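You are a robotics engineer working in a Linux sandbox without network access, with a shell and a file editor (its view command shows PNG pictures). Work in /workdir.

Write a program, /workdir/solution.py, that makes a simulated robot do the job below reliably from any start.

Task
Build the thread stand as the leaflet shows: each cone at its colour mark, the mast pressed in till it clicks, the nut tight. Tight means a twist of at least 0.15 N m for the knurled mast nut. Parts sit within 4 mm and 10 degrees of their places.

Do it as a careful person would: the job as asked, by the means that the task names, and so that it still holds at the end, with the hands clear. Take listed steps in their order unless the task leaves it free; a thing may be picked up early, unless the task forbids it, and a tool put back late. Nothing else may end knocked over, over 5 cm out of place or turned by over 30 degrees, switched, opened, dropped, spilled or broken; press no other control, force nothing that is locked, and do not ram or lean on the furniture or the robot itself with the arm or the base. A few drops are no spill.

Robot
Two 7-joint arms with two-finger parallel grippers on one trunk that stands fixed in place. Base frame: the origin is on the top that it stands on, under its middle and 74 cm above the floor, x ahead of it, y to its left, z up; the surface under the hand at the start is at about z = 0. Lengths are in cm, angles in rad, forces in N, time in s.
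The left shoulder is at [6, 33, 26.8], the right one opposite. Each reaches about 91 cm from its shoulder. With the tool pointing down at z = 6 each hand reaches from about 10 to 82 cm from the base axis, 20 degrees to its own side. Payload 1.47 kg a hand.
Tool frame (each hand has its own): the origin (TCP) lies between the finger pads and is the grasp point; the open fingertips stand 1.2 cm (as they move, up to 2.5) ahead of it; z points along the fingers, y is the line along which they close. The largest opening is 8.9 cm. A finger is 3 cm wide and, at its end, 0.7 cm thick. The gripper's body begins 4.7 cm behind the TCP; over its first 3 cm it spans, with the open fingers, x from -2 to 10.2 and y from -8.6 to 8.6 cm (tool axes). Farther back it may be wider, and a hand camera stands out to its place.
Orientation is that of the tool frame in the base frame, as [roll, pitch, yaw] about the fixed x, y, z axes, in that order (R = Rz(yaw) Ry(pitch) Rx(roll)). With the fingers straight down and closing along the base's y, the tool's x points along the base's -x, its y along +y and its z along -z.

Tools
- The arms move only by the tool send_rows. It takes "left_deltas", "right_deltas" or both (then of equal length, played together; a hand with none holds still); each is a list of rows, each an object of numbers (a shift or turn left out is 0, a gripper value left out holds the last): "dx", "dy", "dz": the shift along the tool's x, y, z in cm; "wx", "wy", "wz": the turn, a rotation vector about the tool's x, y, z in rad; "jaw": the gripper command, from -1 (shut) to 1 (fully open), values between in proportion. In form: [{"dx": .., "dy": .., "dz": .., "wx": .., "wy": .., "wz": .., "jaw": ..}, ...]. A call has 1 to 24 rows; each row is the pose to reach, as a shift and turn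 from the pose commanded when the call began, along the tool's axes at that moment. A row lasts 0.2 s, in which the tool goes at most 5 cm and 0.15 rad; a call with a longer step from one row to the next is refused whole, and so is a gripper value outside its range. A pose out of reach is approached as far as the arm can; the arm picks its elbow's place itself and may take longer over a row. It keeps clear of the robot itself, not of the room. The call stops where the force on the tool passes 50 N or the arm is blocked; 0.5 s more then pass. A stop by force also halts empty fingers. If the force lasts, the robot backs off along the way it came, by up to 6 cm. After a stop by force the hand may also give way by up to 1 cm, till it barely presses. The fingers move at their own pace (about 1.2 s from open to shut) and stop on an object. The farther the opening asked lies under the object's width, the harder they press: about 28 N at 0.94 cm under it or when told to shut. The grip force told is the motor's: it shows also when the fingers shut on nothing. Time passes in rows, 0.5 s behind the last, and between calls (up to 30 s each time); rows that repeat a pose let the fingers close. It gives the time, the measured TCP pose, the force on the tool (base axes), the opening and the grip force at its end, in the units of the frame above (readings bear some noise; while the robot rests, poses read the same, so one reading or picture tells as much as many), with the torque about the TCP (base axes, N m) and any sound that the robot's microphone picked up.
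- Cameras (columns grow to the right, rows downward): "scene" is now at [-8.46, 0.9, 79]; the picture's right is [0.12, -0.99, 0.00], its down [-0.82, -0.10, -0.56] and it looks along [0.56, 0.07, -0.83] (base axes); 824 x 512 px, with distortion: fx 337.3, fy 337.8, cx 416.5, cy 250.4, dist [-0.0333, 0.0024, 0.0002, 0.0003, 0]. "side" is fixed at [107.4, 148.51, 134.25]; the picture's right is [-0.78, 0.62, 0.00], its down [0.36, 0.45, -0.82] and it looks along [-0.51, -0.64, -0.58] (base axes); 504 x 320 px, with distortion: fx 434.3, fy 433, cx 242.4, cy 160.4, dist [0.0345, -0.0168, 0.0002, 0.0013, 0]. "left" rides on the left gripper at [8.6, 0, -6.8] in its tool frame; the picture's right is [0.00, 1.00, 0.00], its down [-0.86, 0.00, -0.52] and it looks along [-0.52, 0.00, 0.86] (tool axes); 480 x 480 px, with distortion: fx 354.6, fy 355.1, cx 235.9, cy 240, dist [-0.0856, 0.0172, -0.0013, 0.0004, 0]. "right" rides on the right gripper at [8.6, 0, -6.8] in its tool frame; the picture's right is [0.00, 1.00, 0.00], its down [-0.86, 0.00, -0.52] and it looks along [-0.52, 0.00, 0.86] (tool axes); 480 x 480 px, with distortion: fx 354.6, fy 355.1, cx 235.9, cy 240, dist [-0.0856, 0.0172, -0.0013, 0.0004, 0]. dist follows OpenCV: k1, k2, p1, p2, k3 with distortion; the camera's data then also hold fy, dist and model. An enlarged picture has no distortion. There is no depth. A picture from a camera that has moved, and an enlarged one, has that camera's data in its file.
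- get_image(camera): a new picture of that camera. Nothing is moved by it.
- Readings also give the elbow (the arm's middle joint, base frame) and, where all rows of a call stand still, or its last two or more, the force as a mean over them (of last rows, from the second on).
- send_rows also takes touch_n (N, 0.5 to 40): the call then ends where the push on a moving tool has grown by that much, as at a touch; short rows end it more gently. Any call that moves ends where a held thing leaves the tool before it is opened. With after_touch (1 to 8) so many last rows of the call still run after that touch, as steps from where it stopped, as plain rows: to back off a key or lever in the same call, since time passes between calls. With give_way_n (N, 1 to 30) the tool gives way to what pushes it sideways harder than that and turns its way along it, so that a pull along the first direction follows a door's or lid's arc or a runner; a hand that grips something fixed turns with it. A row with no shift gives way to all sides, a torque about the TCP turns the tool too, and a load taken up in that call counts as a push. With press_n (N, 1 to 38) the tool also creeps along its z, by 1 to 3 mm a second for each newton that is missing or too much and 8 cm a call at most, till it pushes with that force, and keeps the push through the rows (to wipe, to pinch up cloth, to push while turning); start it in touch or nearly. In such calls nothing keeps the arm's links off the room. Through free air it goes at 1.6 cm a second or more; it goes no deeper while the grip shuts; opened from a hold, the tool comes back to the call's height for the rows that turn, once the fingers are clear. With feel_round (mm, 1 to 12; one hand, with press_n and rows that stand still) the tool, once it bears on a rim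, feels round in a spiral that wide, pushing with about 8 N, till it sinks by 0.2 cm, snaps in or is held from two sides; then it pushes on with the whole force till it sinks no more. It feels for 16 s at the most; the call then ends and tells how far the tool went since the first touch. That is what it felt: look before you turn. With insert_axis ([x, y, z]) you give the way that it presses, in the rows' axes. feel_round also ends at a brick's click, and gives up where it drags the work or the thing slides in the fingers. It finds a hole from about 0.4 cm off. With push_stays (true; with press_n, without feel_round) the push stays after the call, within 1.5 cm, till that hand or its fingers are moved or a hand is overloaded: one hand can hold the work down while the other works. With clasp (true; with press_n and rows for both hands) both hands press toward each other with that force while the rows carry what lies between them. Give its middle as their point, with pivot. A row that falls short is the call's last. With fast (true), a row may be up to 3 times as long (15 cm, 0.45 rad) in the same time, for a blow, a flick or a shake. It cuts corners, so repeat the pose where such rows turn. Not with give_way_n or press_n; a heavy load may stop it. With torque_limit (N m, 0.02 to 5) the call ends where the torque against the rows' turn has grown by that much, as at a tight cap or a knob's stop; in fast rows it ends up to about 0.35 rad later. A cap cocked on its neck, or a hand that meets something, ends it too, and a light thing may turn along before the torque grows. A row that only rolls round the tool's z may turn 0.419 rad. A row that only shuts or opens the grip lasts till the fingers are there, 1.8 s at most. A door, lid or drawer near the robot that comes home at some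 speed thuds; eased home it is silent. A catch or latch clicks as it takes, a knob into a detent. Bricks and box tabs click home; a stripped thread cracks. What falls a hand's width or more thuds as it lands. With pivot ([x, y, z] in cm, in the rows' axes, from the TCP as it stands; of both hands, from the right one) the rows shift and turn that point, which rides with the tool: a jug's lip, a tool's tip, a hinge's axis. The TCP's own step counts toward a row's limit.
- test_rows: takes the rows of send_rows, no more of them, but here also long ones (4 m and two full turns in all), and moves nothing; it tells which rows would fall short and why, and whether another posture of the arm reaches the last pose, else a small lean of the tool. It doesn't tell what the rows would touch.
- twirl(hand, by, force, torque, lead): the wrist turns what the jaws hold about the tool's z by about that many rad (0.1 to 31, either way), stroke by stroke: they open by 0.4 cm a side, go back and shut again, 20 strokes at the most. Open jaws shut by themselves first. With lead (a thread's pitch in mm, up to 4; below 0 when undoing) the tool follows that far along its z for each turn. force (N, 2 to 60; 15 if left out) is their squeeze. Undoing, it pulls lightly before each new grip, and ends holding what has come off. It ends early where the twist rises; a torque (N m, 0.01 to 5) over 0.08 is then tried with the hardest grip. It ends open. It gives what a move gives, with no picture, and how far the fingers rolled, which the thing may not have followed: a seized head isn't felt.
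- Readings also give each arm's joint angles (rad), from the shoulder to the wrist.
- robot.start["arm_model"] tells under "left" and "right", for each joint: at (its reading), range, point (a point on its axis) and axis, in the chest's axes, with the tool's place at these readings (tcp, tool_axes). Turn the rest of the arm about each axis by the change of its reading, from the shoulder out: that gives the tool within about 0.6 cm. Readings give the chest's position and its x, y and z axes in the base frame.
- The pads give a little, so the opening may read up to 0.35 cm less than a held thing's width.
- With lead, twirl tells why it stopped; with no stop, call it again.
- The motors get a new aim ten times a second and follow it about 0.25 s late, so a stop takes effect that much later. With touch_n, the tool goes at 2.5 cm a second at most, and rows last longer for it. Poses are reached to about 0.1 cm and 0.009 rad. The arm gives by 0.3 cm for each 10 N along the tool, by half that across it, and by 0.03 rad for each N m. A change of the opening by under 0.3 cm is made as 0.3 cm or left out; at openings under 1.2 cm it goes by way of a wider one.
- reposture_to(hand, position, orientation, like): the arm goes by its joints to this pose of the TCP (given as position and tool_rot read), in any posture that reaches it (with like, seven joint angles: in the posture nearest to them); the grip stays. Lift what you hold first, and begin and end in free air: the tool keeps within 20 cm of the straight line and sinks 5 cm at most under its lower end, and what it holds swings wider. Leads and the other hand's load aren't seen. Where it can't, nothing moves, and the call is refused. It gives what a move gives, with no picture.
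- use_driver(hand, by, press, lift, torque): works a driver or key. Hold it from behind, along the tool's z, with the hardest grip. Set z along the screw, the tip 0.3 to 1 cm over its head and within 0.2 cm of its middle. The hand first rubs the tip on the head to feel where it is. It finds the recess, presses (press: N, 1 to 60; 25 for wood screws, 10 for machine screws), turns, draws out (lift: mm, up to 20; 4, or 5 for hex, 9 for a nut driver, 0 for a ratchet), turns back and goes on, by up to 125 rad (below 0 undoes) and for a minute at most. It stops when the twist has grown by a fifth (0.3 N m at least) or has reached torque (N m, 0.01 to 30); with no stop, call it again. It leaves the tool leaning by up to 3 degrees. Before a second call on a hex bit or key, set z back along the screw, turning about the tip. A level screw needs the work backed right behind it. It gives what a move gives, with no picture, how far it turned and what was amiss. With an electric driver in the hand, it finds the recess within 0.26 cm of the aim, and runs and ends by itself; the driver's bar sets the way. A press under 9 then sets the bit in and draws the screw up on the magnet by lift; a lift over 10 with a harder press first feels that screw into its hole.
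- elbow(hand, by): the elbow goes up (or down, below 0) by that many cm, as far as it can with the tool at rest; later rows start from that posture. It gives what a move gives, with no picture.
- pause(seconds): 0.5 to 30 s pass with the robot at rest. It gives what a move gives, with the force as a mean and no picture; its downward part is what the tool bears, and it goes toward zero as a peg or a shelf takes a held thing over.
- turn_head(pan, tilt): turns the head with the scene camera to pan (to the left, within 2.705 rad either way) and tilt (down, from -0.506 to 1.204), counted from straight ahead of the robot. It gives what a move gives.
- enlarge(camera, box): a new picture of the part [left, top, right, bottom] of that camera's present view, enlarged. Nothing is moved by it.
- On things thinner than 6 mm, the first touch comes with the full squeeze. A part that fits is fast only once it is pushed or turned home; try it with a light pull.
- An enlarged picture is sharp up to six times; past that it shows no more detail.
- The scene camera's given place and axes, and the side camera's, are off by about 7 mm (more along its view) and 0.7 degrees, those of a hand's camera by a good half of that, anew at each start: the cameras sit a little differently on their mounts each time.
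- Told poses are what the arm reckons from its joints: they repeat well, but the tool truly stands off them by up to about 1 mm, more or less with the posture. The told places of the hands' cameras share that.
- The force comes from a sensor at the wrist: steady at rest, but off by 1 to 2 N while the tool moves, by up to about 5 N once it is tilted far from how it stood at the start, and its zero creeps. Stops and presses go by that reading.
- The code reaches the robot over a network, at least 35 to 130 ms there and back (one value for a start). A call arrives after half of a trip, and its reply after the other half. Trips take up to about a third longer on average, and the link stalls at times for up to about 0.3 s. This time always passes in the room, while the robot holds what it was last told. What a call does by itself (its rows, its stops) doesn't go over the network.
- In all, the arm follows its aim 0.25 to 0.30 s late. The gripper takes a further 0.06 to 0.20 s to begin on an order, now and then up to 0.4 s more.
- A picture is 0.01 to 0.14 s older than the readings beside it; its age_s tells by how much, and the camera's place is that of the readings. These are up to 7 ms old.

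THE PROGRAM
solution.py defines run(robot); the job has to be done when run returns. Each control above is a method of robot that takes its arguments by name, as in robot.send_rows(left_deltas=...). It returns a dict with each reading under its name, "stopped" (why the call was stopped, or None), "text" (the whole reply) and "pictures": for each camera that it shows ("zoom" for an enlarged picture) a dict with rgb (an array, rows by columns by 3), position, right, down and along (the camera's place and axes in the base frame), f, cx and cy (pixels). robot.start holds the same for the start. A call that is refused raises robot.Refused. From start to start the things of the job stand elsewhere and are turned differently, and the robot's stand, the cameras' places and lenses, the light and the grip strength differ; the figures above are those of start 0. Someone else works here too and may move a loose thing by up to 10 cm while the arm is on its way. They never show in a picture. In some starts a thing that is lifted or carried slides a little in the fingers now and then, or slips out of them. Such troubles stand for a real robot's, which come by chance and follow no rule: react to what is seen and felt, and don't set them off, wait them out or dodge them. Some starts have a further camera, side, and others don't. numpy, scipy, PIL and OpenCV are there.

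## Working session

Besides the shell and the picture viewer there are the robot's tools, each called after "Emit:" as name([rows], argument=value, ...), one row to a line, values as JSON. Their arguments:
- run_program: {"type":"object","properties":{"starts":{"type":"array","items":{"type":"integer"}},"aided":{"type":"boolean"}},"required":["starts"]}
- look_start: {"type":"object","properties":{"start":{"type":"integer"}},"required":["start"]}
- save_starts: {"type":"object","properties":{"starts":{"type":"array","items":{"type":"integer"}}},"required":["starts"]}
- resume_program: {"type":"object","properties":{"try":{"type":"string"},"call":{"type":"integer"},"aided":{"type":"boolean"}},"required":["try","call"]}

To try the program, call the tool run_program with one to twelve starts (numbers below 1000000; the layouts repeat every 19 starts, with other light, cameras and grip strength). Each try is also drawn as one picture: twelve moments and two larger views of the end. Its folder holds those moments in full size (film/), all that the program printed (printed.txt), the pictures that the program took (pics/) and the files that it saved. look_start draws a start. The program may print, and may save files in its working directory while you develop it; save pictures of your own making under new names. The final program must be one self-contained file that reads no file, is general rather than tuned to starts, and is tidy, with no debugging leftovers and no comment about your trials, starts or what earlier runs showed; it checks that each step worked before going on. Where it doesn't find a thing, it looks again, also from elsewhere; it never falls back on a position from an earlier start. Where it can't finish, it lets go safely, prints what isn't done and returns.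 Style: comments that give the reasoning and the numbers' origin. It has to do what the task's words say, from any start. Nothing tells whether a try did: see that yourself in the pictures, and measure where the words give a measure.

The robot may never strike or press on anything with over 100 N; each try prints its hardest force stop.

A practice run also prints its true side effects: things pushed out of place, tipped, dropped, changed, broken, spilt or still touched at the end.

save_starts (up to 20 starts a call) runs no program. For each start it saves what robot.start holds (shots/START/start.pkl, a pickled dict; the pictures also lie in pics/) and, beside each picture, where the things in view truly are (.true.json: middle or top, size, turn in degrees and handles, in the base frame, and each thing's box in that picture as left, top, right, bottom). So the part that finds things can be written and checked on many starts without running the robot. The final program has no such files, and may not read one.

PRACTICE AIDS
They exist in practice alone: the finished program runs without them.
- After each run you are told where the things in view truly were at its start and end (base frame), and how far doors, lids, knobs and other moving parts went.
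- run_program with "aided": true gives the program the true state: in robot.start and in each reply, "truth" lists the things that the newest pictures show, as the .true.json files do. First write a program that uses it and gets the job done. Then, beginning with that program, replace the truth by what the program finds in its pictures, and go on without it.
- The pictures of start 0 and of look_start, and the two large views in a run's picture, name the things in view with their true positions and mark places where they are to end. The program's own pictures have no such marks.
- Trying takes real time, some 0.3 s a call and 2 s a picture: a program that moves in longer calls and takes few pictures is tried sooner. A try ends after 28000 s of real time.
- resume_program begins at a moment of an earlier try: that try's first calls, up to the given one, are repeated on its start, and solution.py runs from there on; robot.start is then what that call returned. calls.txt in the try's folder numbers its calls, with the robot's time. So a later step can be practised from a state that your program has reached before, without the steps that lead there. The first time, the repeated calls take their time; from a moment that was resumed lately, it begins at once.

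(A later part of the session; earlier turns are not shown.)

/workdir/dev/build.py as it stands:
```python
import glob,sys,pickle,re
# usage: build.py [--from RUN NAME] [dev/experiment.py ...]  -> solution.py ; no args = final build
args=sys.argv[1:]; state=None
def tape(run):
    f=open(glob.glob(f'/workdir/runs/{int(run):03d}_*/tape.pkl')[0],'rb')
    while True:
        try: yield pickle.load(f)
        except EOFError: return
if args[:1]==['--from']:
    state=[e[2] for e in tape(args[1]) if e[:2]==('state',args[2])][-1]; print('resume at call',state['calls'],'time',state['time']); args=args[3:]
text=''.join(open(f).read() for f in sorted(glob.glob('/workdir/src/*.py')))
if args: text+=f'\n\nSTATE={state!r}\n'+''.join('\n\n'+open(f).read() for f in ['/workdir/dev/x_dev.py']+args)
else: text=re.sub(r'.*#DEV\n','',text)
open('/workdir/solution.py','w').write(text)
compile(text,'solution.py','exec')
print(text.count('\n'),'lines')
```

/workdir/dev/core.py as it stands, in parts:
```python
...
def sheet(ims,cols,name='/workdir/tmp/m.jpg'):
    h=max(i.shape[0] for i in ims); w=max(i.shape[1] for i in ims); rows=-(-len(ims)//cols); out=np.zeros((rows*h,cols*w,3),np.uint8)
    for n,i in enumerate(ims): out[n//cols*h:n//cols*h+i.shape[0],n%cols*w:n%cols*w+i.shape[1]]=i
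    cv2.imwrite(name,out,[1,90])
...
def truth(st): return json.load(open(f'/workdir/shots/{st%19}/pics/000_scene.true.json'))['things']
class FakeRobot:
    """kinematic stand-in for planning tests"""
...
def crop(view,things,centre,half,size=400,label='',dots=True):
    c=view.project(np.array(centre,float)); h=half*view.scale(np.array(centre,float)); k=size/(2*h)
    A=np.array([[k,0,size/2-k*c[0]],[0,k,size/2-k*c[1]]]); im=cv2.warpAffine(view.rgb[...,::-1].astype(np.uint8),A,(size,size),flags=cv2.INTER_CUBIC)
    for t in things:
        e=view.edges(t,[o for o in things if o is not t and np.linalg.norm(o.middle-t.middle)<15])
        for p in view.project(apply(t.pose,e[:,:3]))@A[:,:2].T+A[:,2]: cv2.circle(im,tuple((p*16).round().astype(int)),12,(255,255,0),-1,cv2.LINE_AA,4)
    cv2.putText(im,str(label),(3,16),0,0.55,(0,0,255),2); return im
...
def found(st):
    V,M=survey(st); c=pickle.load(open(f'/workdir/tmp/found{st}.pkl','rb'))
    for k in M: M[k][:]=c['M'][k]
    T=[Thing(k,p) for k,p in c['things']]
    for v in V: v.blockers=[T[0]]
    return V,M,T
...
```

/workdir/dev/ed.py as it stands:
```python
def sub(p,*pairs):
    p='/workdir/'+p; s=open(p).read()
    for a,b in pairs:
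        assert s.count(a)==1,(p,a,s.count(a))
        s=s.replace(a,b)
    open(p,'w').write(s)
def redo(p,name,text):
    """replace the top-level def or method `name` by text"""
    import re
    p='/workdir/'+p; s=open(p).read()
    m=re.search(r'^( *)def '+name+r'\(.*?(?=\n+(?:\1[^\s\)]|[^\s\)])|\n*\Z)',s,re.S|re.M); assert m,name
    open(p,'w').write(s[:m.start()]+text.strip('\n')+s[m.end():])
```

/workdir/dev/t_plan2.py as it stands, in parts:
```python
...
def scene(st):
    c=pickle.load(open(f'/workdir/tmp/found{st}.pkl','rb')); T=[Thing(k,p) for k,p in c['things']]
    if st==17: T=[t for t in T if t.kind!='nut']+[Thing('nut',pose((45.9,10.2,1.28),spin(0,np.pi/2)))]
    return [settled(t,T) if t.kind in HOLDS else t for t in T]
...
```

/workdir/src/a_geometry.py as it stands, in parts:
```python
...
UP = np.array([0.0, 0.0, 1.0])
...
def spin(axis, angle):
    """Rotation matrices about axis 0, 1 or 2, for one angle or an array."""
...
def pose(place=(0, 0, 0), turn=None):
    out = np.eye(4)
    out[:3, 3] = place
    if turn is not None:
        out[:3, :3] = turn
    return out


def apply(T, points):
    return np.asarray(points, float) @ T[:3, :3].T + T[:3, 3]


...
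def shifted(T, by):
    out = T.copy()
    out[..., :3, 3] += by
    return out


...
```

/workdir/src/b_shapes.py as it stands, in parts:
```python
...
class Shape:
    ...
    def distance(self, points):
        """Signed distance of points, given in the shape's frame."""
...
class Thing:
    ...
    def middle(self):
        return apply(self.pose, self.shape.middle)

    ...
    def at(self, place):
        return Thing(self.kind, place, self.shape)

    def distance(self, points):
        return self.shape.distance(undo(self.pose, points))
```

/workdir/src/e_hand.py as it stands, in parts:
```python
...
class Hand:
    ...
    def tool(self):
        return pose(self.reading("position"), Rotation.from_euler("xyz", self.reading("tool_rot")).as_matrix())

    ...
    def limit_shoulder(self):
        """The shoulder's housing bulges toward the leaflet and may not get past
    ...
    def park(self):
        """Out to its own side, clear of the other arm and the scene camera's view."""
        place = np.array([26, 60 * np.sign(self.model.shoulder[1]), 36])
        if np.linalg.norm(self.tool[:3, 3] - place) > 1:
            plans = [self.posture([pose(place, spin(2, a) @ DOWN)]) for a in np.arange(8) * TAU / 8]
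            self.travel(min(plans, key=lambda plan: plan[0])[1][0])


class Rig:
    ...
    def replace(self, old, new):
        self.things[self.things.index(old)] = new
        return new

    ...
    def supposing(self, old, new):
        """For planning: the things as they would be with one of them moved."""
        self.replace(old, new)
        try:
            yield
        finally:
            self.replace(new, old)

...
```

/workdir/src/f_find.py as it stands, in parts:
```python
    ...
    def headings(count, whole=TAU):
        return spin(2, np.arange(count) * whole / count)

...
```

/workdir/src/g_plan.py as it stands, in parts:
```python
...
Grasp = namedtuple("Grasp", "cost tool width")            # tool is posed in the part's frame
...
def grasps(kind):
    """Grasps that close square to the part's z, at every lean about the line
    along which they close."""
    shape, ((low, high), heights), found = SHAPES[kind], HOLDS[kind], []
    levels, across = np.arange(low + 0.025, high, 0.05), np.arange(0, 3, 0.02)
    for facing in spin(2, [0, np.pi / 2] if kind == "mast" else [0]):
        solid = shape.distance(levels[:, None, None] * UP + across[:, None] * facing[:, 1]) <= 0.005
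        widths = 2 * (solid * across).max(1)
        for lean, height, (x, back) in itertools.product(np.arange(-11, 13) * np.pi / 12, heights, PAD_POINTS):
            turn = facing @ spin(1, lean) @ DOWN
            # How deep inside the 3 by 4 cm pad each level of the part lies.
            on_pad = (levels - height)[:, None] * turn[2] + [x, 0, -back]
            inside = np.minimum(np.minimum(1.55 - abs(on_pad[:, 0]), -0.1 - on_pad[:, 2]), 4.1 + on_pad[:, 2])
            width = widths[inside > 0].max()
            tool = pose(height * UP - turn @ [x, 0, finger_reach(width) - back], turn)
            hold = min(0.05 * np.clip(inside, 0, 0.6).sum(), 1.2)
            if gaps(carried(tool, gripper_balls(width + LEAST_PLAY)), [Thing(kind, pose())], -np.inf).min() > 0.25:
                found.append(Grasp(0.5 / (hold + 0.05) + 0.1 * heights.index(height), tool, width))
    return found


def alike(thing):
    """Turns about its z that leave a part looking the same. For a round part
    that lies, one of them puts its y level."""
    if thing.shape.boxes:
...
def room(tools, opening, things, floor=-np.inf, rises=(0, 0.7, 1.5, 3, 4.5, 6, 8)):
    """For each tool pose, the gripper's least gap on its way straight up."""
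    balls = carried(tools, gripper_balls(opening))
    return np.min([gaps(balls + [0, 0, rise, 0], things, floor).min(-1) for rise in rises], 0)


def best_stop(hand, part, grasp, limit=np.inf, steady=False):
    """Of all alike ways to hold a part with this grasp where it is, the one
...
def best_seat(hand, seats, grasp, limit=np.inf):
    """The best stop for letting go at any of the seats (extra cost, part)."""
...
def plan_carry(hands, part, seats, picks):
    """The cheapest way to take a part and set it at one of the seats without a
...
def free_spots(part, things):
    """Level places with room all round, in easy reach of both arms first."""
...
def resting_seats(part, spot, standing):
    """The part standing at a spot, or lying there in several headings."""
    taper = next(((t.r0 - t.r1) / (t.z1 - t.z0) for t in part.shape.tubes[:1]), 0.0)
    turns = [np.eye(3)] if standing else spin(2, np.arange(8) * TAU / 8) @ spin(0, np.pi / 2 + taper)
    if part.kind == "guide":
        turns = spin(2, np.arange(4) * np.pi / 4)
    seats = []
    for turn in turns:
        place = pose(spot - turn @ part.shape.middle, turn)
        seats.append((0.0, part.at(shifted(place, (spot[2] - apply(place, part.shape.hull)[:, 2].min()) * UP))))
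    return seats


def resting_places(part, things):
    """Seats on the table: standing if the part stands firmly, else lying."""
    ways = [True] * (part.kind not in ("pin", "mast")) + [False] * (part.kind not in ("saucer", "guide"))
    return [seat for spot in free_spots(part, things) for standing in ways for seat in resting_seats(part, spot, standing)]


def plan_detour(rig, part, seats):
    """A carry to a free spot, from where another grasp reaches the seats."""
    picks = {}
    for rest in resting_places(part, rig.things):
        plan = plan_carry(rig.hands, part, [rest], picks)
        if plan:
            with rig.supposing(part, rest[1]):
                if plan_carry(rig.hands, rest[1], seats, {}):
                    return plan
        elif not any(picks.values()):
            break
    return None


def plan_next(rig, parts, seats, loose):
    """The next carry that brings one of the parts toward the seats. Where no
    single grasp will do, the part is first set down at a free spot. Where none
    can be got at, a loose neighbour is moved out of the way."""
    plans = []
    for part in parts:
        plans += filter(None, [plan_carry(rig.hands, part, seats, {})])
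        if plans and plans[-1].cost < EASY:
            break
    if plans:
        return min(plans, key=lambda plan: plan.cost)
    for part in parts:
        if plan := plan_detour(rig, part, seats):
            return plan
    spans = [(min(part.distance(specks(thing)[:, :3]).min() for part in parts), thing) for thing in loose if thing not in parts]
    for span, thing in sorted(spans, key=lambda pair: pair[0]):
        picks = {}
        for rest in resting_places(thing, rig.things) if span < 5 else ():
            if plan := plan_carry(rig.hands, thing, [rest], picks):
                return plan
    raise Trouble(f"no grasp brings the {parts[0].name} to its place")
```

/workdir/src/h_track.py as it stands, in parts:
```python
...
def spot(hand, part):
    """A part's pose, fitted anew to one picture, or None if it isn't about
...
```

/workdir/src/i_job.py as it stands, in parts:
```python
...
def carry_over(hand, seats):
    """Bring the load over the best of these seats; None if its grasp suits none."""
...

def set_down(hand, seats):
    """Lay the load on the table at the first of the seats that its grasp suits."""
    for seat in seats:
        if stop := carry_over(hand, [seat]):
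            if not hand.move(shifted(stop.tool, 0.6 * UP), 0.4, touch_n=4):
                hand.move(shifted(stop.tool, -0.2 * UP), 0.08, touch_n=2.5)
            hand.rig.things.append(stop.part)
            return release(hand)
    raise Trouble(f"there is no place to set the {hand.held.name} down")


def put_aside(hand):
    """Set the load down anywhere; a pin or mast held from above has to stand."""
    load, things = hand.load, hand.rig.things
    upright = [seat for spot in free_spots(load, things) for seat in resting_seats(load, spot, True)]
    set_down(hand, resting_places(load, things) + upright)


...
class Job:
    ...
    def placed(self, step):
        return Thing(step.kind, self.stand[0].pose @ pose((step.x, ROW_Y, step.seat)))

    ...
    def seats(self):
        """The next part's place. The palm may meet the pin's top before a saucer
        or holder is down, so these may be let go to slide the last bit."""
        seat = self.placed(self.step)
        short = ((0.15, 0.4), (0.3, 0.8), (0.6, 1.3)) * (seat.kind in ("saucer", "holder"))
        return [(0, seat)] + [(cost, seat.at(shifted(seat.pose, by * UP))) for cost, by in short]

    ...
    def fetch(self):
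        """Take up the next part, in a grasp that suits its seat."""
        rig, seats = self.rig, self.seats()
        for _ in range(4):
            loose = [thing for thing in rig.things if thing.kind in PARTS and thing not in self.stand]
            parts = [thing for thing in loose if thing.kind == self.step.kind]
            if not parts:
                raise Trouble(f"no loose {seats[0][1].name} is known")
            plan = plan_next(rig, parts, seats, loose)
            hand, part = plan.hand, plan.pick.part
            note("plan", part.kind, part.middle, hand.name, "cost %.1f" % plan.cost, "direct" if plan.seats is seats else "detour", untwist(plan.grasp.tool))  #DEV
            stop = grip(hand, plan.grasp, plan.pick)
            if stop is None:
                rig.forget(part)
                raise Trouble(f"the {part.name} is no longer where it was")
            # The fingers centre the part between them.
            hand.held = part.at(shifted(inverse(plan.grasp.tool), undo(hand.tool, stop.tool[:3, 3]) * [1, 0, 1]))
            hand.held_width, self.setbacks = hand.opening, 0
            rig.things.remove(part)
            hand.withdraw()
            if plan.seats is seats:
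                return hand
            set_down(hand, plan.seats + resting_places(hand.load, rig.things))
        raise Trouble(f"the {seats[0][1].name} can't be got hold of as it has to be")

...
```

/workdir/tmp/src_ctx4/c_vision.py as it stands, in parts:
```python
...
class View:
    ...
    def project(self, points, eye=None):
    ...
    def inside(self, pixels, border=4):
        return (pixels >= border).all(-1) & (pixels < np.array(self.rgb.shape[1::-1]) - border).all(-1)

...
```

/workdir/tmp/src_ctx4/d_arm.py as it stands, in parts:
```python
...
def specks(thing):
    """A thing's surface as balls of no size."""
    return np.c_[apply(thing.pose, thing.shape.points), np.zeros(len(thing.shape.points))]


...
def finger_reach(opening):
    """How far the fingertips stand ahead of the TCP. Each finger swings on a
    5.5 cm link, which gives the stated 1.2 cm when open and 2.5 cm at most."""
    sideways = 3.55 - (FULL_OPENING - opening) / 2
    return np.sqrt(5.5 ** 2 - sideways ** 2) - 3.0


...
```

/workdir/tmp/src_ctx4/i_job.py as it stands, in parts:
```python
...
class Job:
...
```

```bash
cd /workdir && export OMP_NUM_THREADS=1 && cat > tmp/t1.py <<'E'
__name__='x'; exec(open('/workdir/dev/t_plan2.py').read())
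for st,kind,xy in ((12,'nut',(51.2,15.6)),(18,'nut',(42.9,-1.7)),(18,'holder',(46.78,-32.1))):
    job=Job(FakeRobot(st)); rig=job.rig; rig.things=scene(st); job.stand=[rig.things[1]]
    for h in rig.hands: h.limit_shoulder(); h.park()
    part=min([t for t in rig.things if t.kind==kind],key=lambda t:np.linalg.norm(t.middle[:2]-xy))
    for step in job.steps:
        if step.kind==kind: break
        job.stand.append(rig.replace([t for t in rig.things if t.kind==step.kind and t not in job.stand][0],job.placed(step)))
    print(st,kind,part.middle,part.axis,'near',[(t.kind,round(t.distance(specks(part)[:,:3]).min(),2)) for t in rig.things if t is not part and t.distance(specks(part)[:,:3]).min()<5])
    ok=[(g,s) for g in grasps(kind) for s in [best_stop(rig.hands[0],part,g) or best_stop(rig.hands[1],part,g)] if s]
    print(len(grasps(kind)),'grasps; pick ok leans',Counter(round(np.degrees(np.arccos(-g.tool[2,2]))) for g,s in ok))
    rests=resting_places(part,rig.things); print(len(rests),[r[1].middle for r in rests[::9]])
    for rest in rests[:9]:
        p=plan_carry(rig.hands,part,[rest],{})
        if p:
            with rig.supposing(part,rest[1]): q=plan_carry(rig.hands,rest[1],job.seats(),{})
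        print(rest[1].axis,p and round(p.cost,1),p and q and round(q.cost,1))
E
python3 tmp/t1.py
```

```text
12 nut [51.21 15.64  1.  ] [-0. -0. -1.] near [('board', np.float64(3.24))]
648 grasps; pick ok leans Counter({180: 17, 165: 13, 150: 7, 135: 3, 120: 2})
36 [array([46.5, 12.5,  1. ]), array([ 49.5, -19. ,   2.2]), array([55.5, 12.5,  1. ]), array([37.5, 11. ,  1. ])]
[0. 0. 1.] None None
[ 0. -1.  0.] None None
[ 0.71 -0.71  0.  ] None None
[ 1. -0.  0.] None None
[0.71 0.71 0.  ] None None
[0. 1. 0.] None None
[-0.71  0.71  0.  ] None None
[-1.  0.  0.] None None
[-0.71 -0.71  0.  ] None None
18 nut [42.94 -1.73  1.  ] [ 0. -0. -1.] near [('base', np.float64(4.13)), ('board', np.float64(2.75))]
648 grasps; pick ok leans Counter({180: 17, 165: 13, 150: 7, 135: 3, 105: 3, 120: 2})
36 [array([42. ,  6.5,  2.2]), array([39. , -2.5,  1. ]), array([43.5, 15.5,  2.2]), array([ 39. , -11.5,   1. ])]
[0. 0. 1.] None None
[ 0. -1.  0.] 5.2 2.5
[ 0.71 -0.71  0.  ] 5.4 2.9
[ 1. -0.  0.] 5.5 2.6
[0.71 0.71 0.  ] 5.7 2.5
[0. 1. 0.] 5.3 2.7
[-0.71  0.71  0.  ] None None
[-1.  0.  0.] 5.0 2.8
[-0.71 -0.71  0.  ] 5.0 2.6
18 holder [ 46.78 -32.1    1.04] [-0.4   0.91 -0.09] near [('base', np.float64(0.32)), ('board', np.float64(0.78)), ('saucer', np.float64(3.13))]
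432 grasps; pick ok leans Counter()
36 [array([ 39. , -11.5,   1.7]), array([48. , 35. ,  1.7]), array([ 39. , -20.5,   1.7]), array([46.5, 44. ,  1.7])]
[0. 0. 1.] None None
[ 0.   -0.99 -0.1 ] None None
[ 0.7 -0.7 -0.1] None None
[ 0.99 -0.   -0.1 ] None None
[ 0.7  0.7 -0.1] None None
[ 0.    0.99 -0.1 ] None None
[-0.7  0.7 -0.1] None None
[-0.99  0.   -0.1 ] None None
[-0.7 -0.7 -0.1] None None
```

```bash
cd /workdir && export OMP_NUM_THREADS=1 && python3 - <<'E'
exec(open('/workdir/dev/core.py').read())
V,M,T=found(18)
c=np.array([46.78,-32.1,1.04])
ims=[crop(v,T[1:],c,7,500,v.tag) for v in V if v.inside(v.project(c),30) and v.tag in('board','scene')]
sheet(ims[:6],3)
print([ (o['name'],o['centre'],o['tilt'],o['yaw']) for o in truth(18) if 'holder' in o['name'] or 'base' in o['name']])
E
```

```text
[('thread stand base', [52.5, -16.8, 1.8], 0, 89.0), ('black cone holder', [45.0, -47.4, 2.9], 0, -79.0), ('black cone holder', [46.8, -32.2, 1.1], 95, -161.0), ('black cone holder', [57.1, -56.8, 2.9], 0, -22.0), ('black cone holder', [30.1, -44.8, 1.1], 95, 93.0)]
```

View /workdir/tmp/m.jpg

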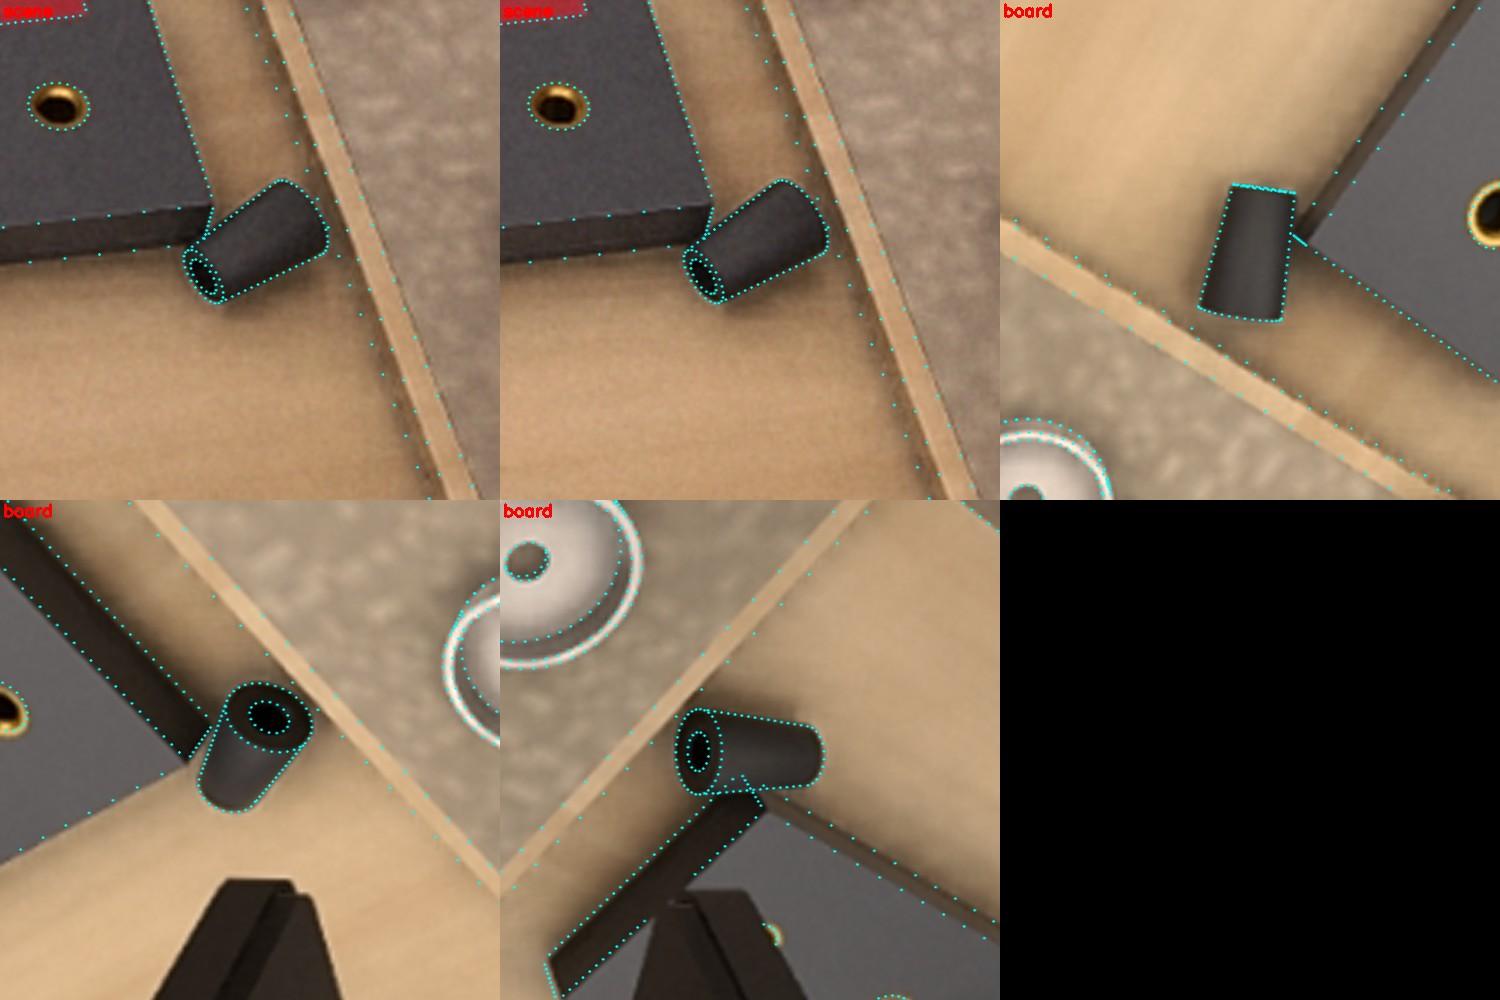

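```bash
cd /workdir && export OMP_NUM_THREADS=1 && python3 - <<'E'
exec(open('/workdir/dev/ed.py').read())
sub('src/g_plan.py',('''        elif not any(picks.values()):
            break
''',''),
('''        plan = plan_carry(rig.hands, part, [rest], picks)
        if plan:
''','''        if plan := plan_carry(rig.hands, part, [rest], picks):
'''),
('''    """Grasps that close square to the part's z, at every lean about the line
    along which they close."""''','''    """Grasps that close square to the part's z, at every lean about the line
    along which they close. A short part that lies in a corner can also be taken
    by its two ends, to be laid down elsewhere."""'''),
('''0.1 * heights.index(height), tool, width))
''','''0.1 * heights.index(height), tool, width))
    if kind in ("holder", "nut"):
        length, turn = np.ptp(shape.hull[:, 2]), spin(0, np.pi / 2)
        for x, back in itertools.product((0, 0.6, -0.6, 1.1, -1.1), (0.7, 0.35, 0.05, -0.2)):
            tool = pose(shape.middle - turn @ [x, 0, finger_reach(length) - back], turn)
            found.append(Grasp(1.5 + 0.3 * abs(x) - back, tool, length))
'''))
E
(python3 dev/t_plan2.py 18 > tmp/p0.txt 2>&1 & python3 dev/t_plan2.py 12 > tmp/p1.txt 2>&1; wait); cat tmp/p0.txt tmp/p1.txt; sed -i 's/if args: text+=.*/if args: text+=f"\\n\\nSTATE={state!r}\\n"+"".join("\\n\\n"+open(f).read() for f in ["\/workdir\/dev\/x_dev.py"]+[a for a in args if a!="dev"])/' dev/build.py; python3 dev/build.py dev
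```

```text
18 t41 pi:r0.7 pi:r0.6 pi:r0.6 pi:r0.6 sa:r2.3 sa:r2.4 sa:r2.5 sa:r2.4 ho:r0.9 ho:r0.9 ho:r5.5/20 ho:r2.4/16>l3.5/21(11s) re:r0.6 ye:r0.5 te:l0.5 pi:r0.5 ma:l2.0/45 gu:l1.4/15 nu:r5.2/75>r2.5/60(9s)
12 t62 pi:r0.5 pi:r0.5 pi:r0.5 pi:l0.5 sa:r2.4 sa:r2.2 sa:r2.2 sa:r2.2 ho:l0.8 ho:r3.3/63 ho:l0.7>l3.9/36(13s) ho:l0.7/6>l3.9/36(10s) re:l0.6 ye:l0.5 te:l0.5 pi:l0.5 ma:l2.1/45 gu:l1.0 nu: FAIL[51.21 15.64  1.  ](18s)
2193 lines
```

```bash
cd /workdir && export OMP_NUM_THREADS=1 && cat > tmp/t1.py <<'E'
__name__='x'; exec(open('/workdir/dev/t_plan2.py').read())
for st,kind,xy in ((12,'nut',(51.2,15.6)),(18,'nut',(42.9,-1.7))):
    job=Job(FakeRobot(st)); rig=job.rig; rig.things=scene(st); job.stand=[rig.things[1]]
    for h in rig.hands: h.limit_shoulder(); h.park()
    part=min([t for t in rig.things if t.kind==kind],key=lambda t:np.linalg.norm(t.middle[:2]-xy))
    for step in job.steps:
        if step.kind==kind: break
        job.stand.append(rig.replace([t for t in rig.things if t.kind==step.kind and t not in job.stand][0],job.placed(step)))
    rests=resting_places(part,rig.things); print('base',job.stand[0].middle,[r[1].middle for r in rests[::9]])
    for g in grasps(kind):
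        lean=np.degrees(np.arctan2(g.tool[0,2],-g.tool[2,2]))
        if 95<abs(lean)<170:
            s=[best_stop(h,part,g) for h in rig.hands]
            if any(s):
                r=[best_seat(h,rests[1:9]+rests[10:18],g) for h in rig.hands]
                print('%.0f'%lean,'g %.1f'%g.cost,g.width,g.tool[:3,3],'pick',[x and round(x.cost,1) for x in s],'gap %.2f'%room(part.pose@g.tool,g.width,[],0,[0]),'rest',[x and round(x.cost,1) for x in r])
E
python3 tmp/t1.py
```

```text
base [44.96 -2.29  1.9 ] [array([46.5, 12.5,  1. ]), array([ 49.5, -19. ,   2.2]), array([55.5, 12.5,  1. ]), array([37.5, 11. ,  1. ])]
165 g 2.0 2.56 [-0.56  0.   -0.88] pick [np.float64(1.2), np.float64(1.2)] gap 0.14 rest [None, None]
165 g 1.9 2.56 [ 0.22  0.   -1.06] pick [np.float64(0.1), np.float64(0.1)] gap 0.31 rest [None, None]
165 g 2.1 2.56 [-0.5   0.   -0.87] pick [np.float64(1.5), np.float64(1.5)] gap 0.12 rest [None, None]
165 g 3.7 2.56 [-0.56  0.   -1.08] pick [np.float64(0.1), np.float64(0.1)] gap 0.34 rest [None, None]
165 g 1.9 2.56 [ 0.19  0.   -1.  ] pick [np.float64(0.1), np.float64(0.1)] gap 0.26 rest [None, None]
165 g 1.7 2.56 [ 0.55  0.   -1.  ] pick [np.float64(0.1), np.float64(0.1)] gap 0.25 rest [None, None]
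165 g 3.4 2.56 [ 0.22  0.   -1.26] pick [np.float64(0.1), np.float64(0.1)] gap 0.51 rest [None, None]
150 g 1.9 2.56 [-0.37  0.   -1.04] pick [np.float64(0.5), np.float64(0.5)] gap 0.21 rest [None, None]
150 g 1.8 2.56 [-0.34  0.   -0.98] pick [np.float64(1.2), np.float64(1.2)] gap 0.15 rest [None, None]
150 g 1.6 2.56 [ 0.02  0.   -1.07] pick [np.float64(0.3), np.float64(0.4)] gap 0.24 rest [None, None]
150 g 3.4 2.56 [-0.37  0.   -1.24] pick [np.float64(0.3), np.float64(0.4)] gap 0.41 rest [None, None]
135 g 1.7 2.56 [-0.52  0.   -1.01] pick [np.float64(0.8), np.float64(0.7)] gap 0.25 rest [None, None]
135 g 3.3 2.56 [-0.94  0.   -1.07] pick [np.float64(0.8), np.float64(0.7)] gap 0.31 rest [None, None]
120 g 1.8 2.56 [-1.02  0.   -0.8 ] pick [np.float64(1.3), np.float64(1.2)] gap 0.29 rest [None, None]
120 g 3.0 2.56 [-1.44  0.   -0.76] pick [np.float64(1.3), np.float64(1.2)] gap 0.25 rest [None, None]
-135 g 3.3 2.56 [ 0.94  0.   -1.07] pick [np.float64(1.0), np.float64(1.4)] gap 0.19 rest [None, None]
-150 g 1.9 2.56 [ 0.37  0.   -1.04] pick [np.float64(0.4), np.float64(0.8)] gap 0.21 rest [None, None]
-150 g 1.8 2.56 [ 0.34  0.   -0.98] pick [np.float64(1.2), np.float64(1.5)] gap 0.15 rest [None, None]
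-150 g 3.4 2.56 [ 0.37  0.   -1.24] pick [np.float64(0.3), np.float64(0.7)] gap 0.41 rest [None, None]
-165 g 2.0 2.56 [ 0.56  0.   -0.88] pick [np.float64(1.2), np.float64(1.4)] gap 0.14 rest [None, None]
-165 g 1.9 2.56 [-0.22  0.   -1.06] pick [np.float64(0.1), np.float64(0.3)] gap 0.31 rest [None, None]
-165 g 2.1 2.56 [ 0.5   0.   -0.87] pick [np.float64(1.5), np.float64(1.7)] gap 0.12 rest [None, None]
-165 g 3.7 2.56 [ 0.56  0.   -1.08] pick [np.float64(0.1), np.float64(0.3)] gap 0.34 rest [None, None]
-165 g 1.9 2.56 [-0.19  0.   -1.  ] pick [np.float64(0.1), np.float64(0.3)] gap 0.26 rest [None, None]
-165 g 3.4 2.56 [-0.22  0.   -1.26] pick [np.float64(0.1), np.float64(0.3)] gap 0.51 rest [None, None]
base [ 52.55 -16.74   1.9 ] [array([42. ,  6.5,  2.2]), array([39. , -2.5,  1. ]), array([43.5, 15.5,  2.2]), array([ 39. , -11.5,   1. ])]
165 g 2.0 2.56 [-0.56  0.   -0.88] pick [np.float64(1.2), np.float64(1.3)] gap 0.14 rest [None, None]
165 g 1.9 2.56 [ 0.22  0.   -1.06] pick [np.float64(0.2), np.float64(0.2)] gap 0.31 rest [None, None]
165 g 2.1 2.56 [-0.5   0.   -0.87] pick [np.float64(1.5), np.float64(1.6)] gap 0.12 rest [None, None]
165 g 3.7 2.56 [-0.56  0.   -1.08] pick [np.float64(0.2), np.float64(0.2)] gap 0.34 rest [None, None]
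165 g 1.9 2.56 [ 0.19  0.   -1.  ] pick [np.float64(0.2), np.float64(0.2)] gap 0.26 rest [None, None]
165 g 1.7 2.56 [ 0.55  0.   -1.  ] pick [np.float64(0.2), np.float64(0.2)] gap 0.25 rest [None, None]
165 g 3.4 2.56 [ 0.22  0.   -1.26] pick [np.float64(0.2), np.float64(0.2)] gap 0.51 rest [None, None]
150 g 1.9 2.56 [-0.37  0.   -1.04] pick [np.float64(0.5), np.float64(0.5)] gap 0.21 rest [None, None]
150 g 1.8 2.56 [-0.34  0.   -0.98] pick [np.float64(1.2), np.float64(1.2)] gap 0.15 rest [None, None]
150 g 1.6 2.56 [ 0.02  0.   -1.07] pick [np.float64(0.4), np.float64(0.4)] gap 0.24 rest [None, None]
150 g 3.4 2.56 [-0.37  0.   -1.24] pick [np.float64(0.4), np.float64(0.4)] gap 0.41 rest [None, None]
135 g 1.7 2.56 [-0.52  0.   -1.01] pick [np.float64(0.7), np.float64(0.7)] gap 0.25 rest [None, None]
135 g 3.3 2.56 [-0.94  0.   -1.07] pick [np.float64(0.7), np.float64(0.7)] gap 0.31 rest [None, None]
120 g 1.8 2.56 [-1.02  0.   -0.8 ] pick [np.float64(1.2), np.float64(1.2)] gap 0.29 rest [None, None]
120 g 3.0 2.56 [-1.44  0.   -0.76] pick [np.float64(1.2), np.float64(1.2)] gap 0.25 rest [None, None]
105 g 1.2 2.56 [-1.45  0.   -0.28] pick [None, np.float64(3.2)] gap 0.16 rest [None, None]
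105 g 1.9 2.56 [-1.45  0.   -0.48] pick [None, np.float64(2.3)] gap 0.36 rest [None, None]
105 g 2.4 2.56 [-1.85  0.   -0.32] pick [None, np.float64(2.5)] gap 0.20 rest [np.float64(0.1), np.float64(0.1)]
-135 g 3.3 2.56 [ 0.94  0.   -1.07] pick [np.float64(1.2), np.float64(1.6)] gap 0.19 rest [None, None]
-150 g 1.9 2.56 [ 0.37  0.   -1.04] pick [np.float64(0.5), np.float64(0.5)] gap 0.21 rest [None, None]
-150 g 1.8 2.56 [ 0.34  0.   -0.98] pick [np.float64(1.3), np.float64(1.2)] gap 0.15 rest [None, None]
-150 g 3.4 2.56 [ 0.37  0.   -1.24] pick [np.float64(0.4), np.float64(0.4)] gap 0.41 rest [None, None]
-165 g 2.0 2.56 [ 0.56  0.   -0.88] pick [np.float64(1.3), np.float64(1.3)] gap 0.14 rest [None, None]
-165 g 1.9 2.56 [-0.22  0.   -1.06] pick [np.float64(0.2), np.float64(0.2)] gap 0.31 rest [None, None]
-165 g 2.1 2.56 [ 0.5   0.   -0.87] pick [np.float64(1.6), np.float64(1.6)] gap 0.12 rest [None, None]
-165 g 3.7 2.56 [ 0.56  0.   -1.08] pick [np.float64(0.2), np.float64(0.2)] gap 0.34 rest [None, None]
-165 g 1.9 2.56 [-0.19  0.   -1.  ] pick [np.float64(0.2), np.float64(0.2)] gap 0.26 rest [None, None]
-165 g 3.4 2.56 [-0.22  0.   -1.26] pick [np.float64(0.2), np.float64(0.2)] gap 0.51 rest [None, None]
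```

```bash
cd /workdir && export OMP_NUM_THREADS=1 && python3 - <<'E'
exec(open('/workdir/dev/ed.py').read())
sub('src/g_plan.py',('''    """The part standing at a spot, or lying there in several headings."""''','''    """The part standing at a spot, or lying there in several headings. Each way
    is a list of seats: a leaning finger may reach the table just before it."""'''),
('''    seats = []
    for turn in turns:''','''    ways = []
    for turn in turns:'''),
('''        seats.append((0.0, part.at(shifted(place, (spot[2] - apply(place, part.shape.hull)[:, 2].min()) * UP))))
    return seats''','''        place = shifted(place, (spot[2] - apply(place, part.shape.hull)[:, 2].min()) * UP)
        ways.append([(0.0, part.at(place)), (0.8, part.at(shifted(place, 0.35 * UP)))])
    return ways'''),
('plan_carry(rig.hands, part, [rest], picks)','plan_carry(rig.hands, part, rest, picks)'),
('rig.supposing(part, rest[1])','rig.supposing(part, rest[0][1])'),
('plan_carry(rig.hands, rest[1], seats, {})','plan_carry(rig.hands, rest[0][1], seats, {})'),
('plan_carry(rig.hands, thing, [rest], picks)','plan_carry(rig.hands, thing, rest, picks)'),
('''    return [seat for spot in free_spots(part, things) for standing in ways for seat in resting_seats(part, spot, standing)]''','''    return [rest for spot in free_spots(part, things) for standing in ways for rest in resting_seats(part, spot, standing)]'''))
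sub('src/i_job.py',('''def set_down(hand, seats):
    """Lay the load on the table at the first of the seats that its grasp suits."""
    for seat in seats:
        if stop := carry_over(hand, [seat]):''','''def set_down(hand, rests):
    """Lay the load on the table in the first of these ways that its grasp suits."""
    for seats in rests:
        if stop := carry_over(hand, seats):'''),
('hand.rig.things.append(stop.part)','hand.rig.things.append(seats[0][1])'),
('upright = [seat for spot in free_spots(load, things) for seat in resting_seats(load, spot, True)]','upright = [rest for spot in free_spots(load, things) for rest in resting_seats(load, spot, True)]'),
('set_down(hand, plan.seats + resting_places','set_down(hand, [plan.seats] + resting_places'))
E
(python3 dev/t_plan2.py 18 > tmp/p0.txt 2>&1 & python3 dev/t_plan2.py 12 > tmp/p1.txt 2>&1; wait); cat tmp/p0.txt tmp/p1.txt; python3 dev/build.py dev
```

```text
18 t36 pi:r0.7 pi:r0.6 pi:r0.6 pi:r0.6 sa:r2.3 sa:r2.4 sa:r2.5 sa:r2.4 ho:r0.9 ho:r0.9 ho:r5.5/20 ho:r2.4/16>l3.5/21(11s) re:r0.6 ye:r0.5 te:l0.5 pi:r0.5 ma:l2.0/45 gu:l1.4/15 nu:r5.2/75>r2.5/60
12 t49 pi:r0.5 pi:r0.5 pi:r0.5 pi:l0.5 sa:r2.4 sa:r2.2 sa:r2.2 sa:r2.2 ho:l0.8 ho:r3.3/63 ho:l0.7>l3.9/36(14s) ho:l0.7/6>l3.9/36(10s) re:l0.6 ye:l0.5 te:l0.5 pi:l0.5 ma:l2.1/45 gu:l1.0 nu:l5.6/60>l3.0/15(9s)
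2195 lines
```

Emit:
run_program(starts=[25], aided=true)

```text
start 25: the program ran to its end; ended at 1264 s after 635 calls; force stops 0; side effects: none; picture: runs/017_start25/film.png
truly, at the start (base frame, cm): thread stand base middle [52.1, -4.7, 1.8], turned 33.0 degrees; spool pin middle [39.9, -47.6, 5.7], turned 91.0 degrees; white cone saucer middle [61.3, -48.8, 1.8], turned 163.0 degrees; black cone holder middle [45.1, -26.1, 2.9], turned 120.0 degrees; red thread cone middle [34.0, 27.0, 5.3], turned -169.0 degrees; spool pin middle [39.7, -41.2, 5.7], turned 91.0 degrees; white cone saucer middle [51.2, -37.9, 1.8], turned 174.0 degrees; black cone holder middle [35.8, -28.0, 2.9], turned 98.0 degrees; yellow thread cone middle [37.4, 19.5, 5.3], turned 87.0 degrees; spool pin middle [39.5, -34.8, 5.7], turned 91.0 degrees; white cone saucer middle [64.3, -29.9, 1.8], turned 14.0 degrees; black cone holder middle [48.9, -53.9, 1.1], turned -179.0 degrees; teal thread cone middle [43.0, 35.7, 5.3], turned 93.0 degrees; spool pin middle [39.4, -28.4, 5.7], turned 91.0 degrees; white cone saucer middle [55.3, -28.1, 1.8], turned 140.0 degrees; black cone holder middle [31.9, -43.5, 1.1], turned -77.0 degrees
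truly, at the end (base frame, cm): thread stand base middle [52.1, -4.7, 1.8], turned 33.0 degrees; spool pin middle [42.7, -10.3, 5.3], turned 124.0 degrees; white cone saucer middle [47.9, -6.9, 2.7], turned -151.0 degrees; black cone holder middle [42.7, -10.2, 4.1], turned 133.0 degrees; red thread cone middle [42.7, -10.2, 6.5], turned 135.0 degrees; spool pin middle [47.9, -6.8, 5.3], turned 129.0 degrees; white cone saucer middle [42.7, -10.3, 2.7], turned -169.0 degrees; black cone holder middle [47.9, -6.8, 4.1], turned 127.0 degrees; yellow thread cone middle [47.9, -6.8, 6.5], turned 44.0 degrees; spool pin middle [55.8, -1.6, 5.3], turned 138.0 degrees; white cone saucer middle [61.0, 1.8, 2.7], turned 47.0 degrees; black cone holder middle [55.7, -1.6, 4.1], turned -151.0 degrees; teal thread cone middle [55.7, -1.6, 6.5], turned 51.0 degrees; spool pin middle [61.0, 1.8, 5.3], turned 129.0 degrees; white cone saucer middle [55.8, -1.7, 2.7], turned 174.0 degrees; black cone holder middle [61.1, 1.8, 4.1], turned 126.0 degrees
Trouble: reposture_to was refused: it found no way there; nothing moved.
Trouble: reposture_to was refused: it found no way there; nothing moved.
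Trouble: reposture_to was refused: it found no way there; nothing moved.
Trouble: the part had to be set down for a new grasp.
The thread stand is built.
```

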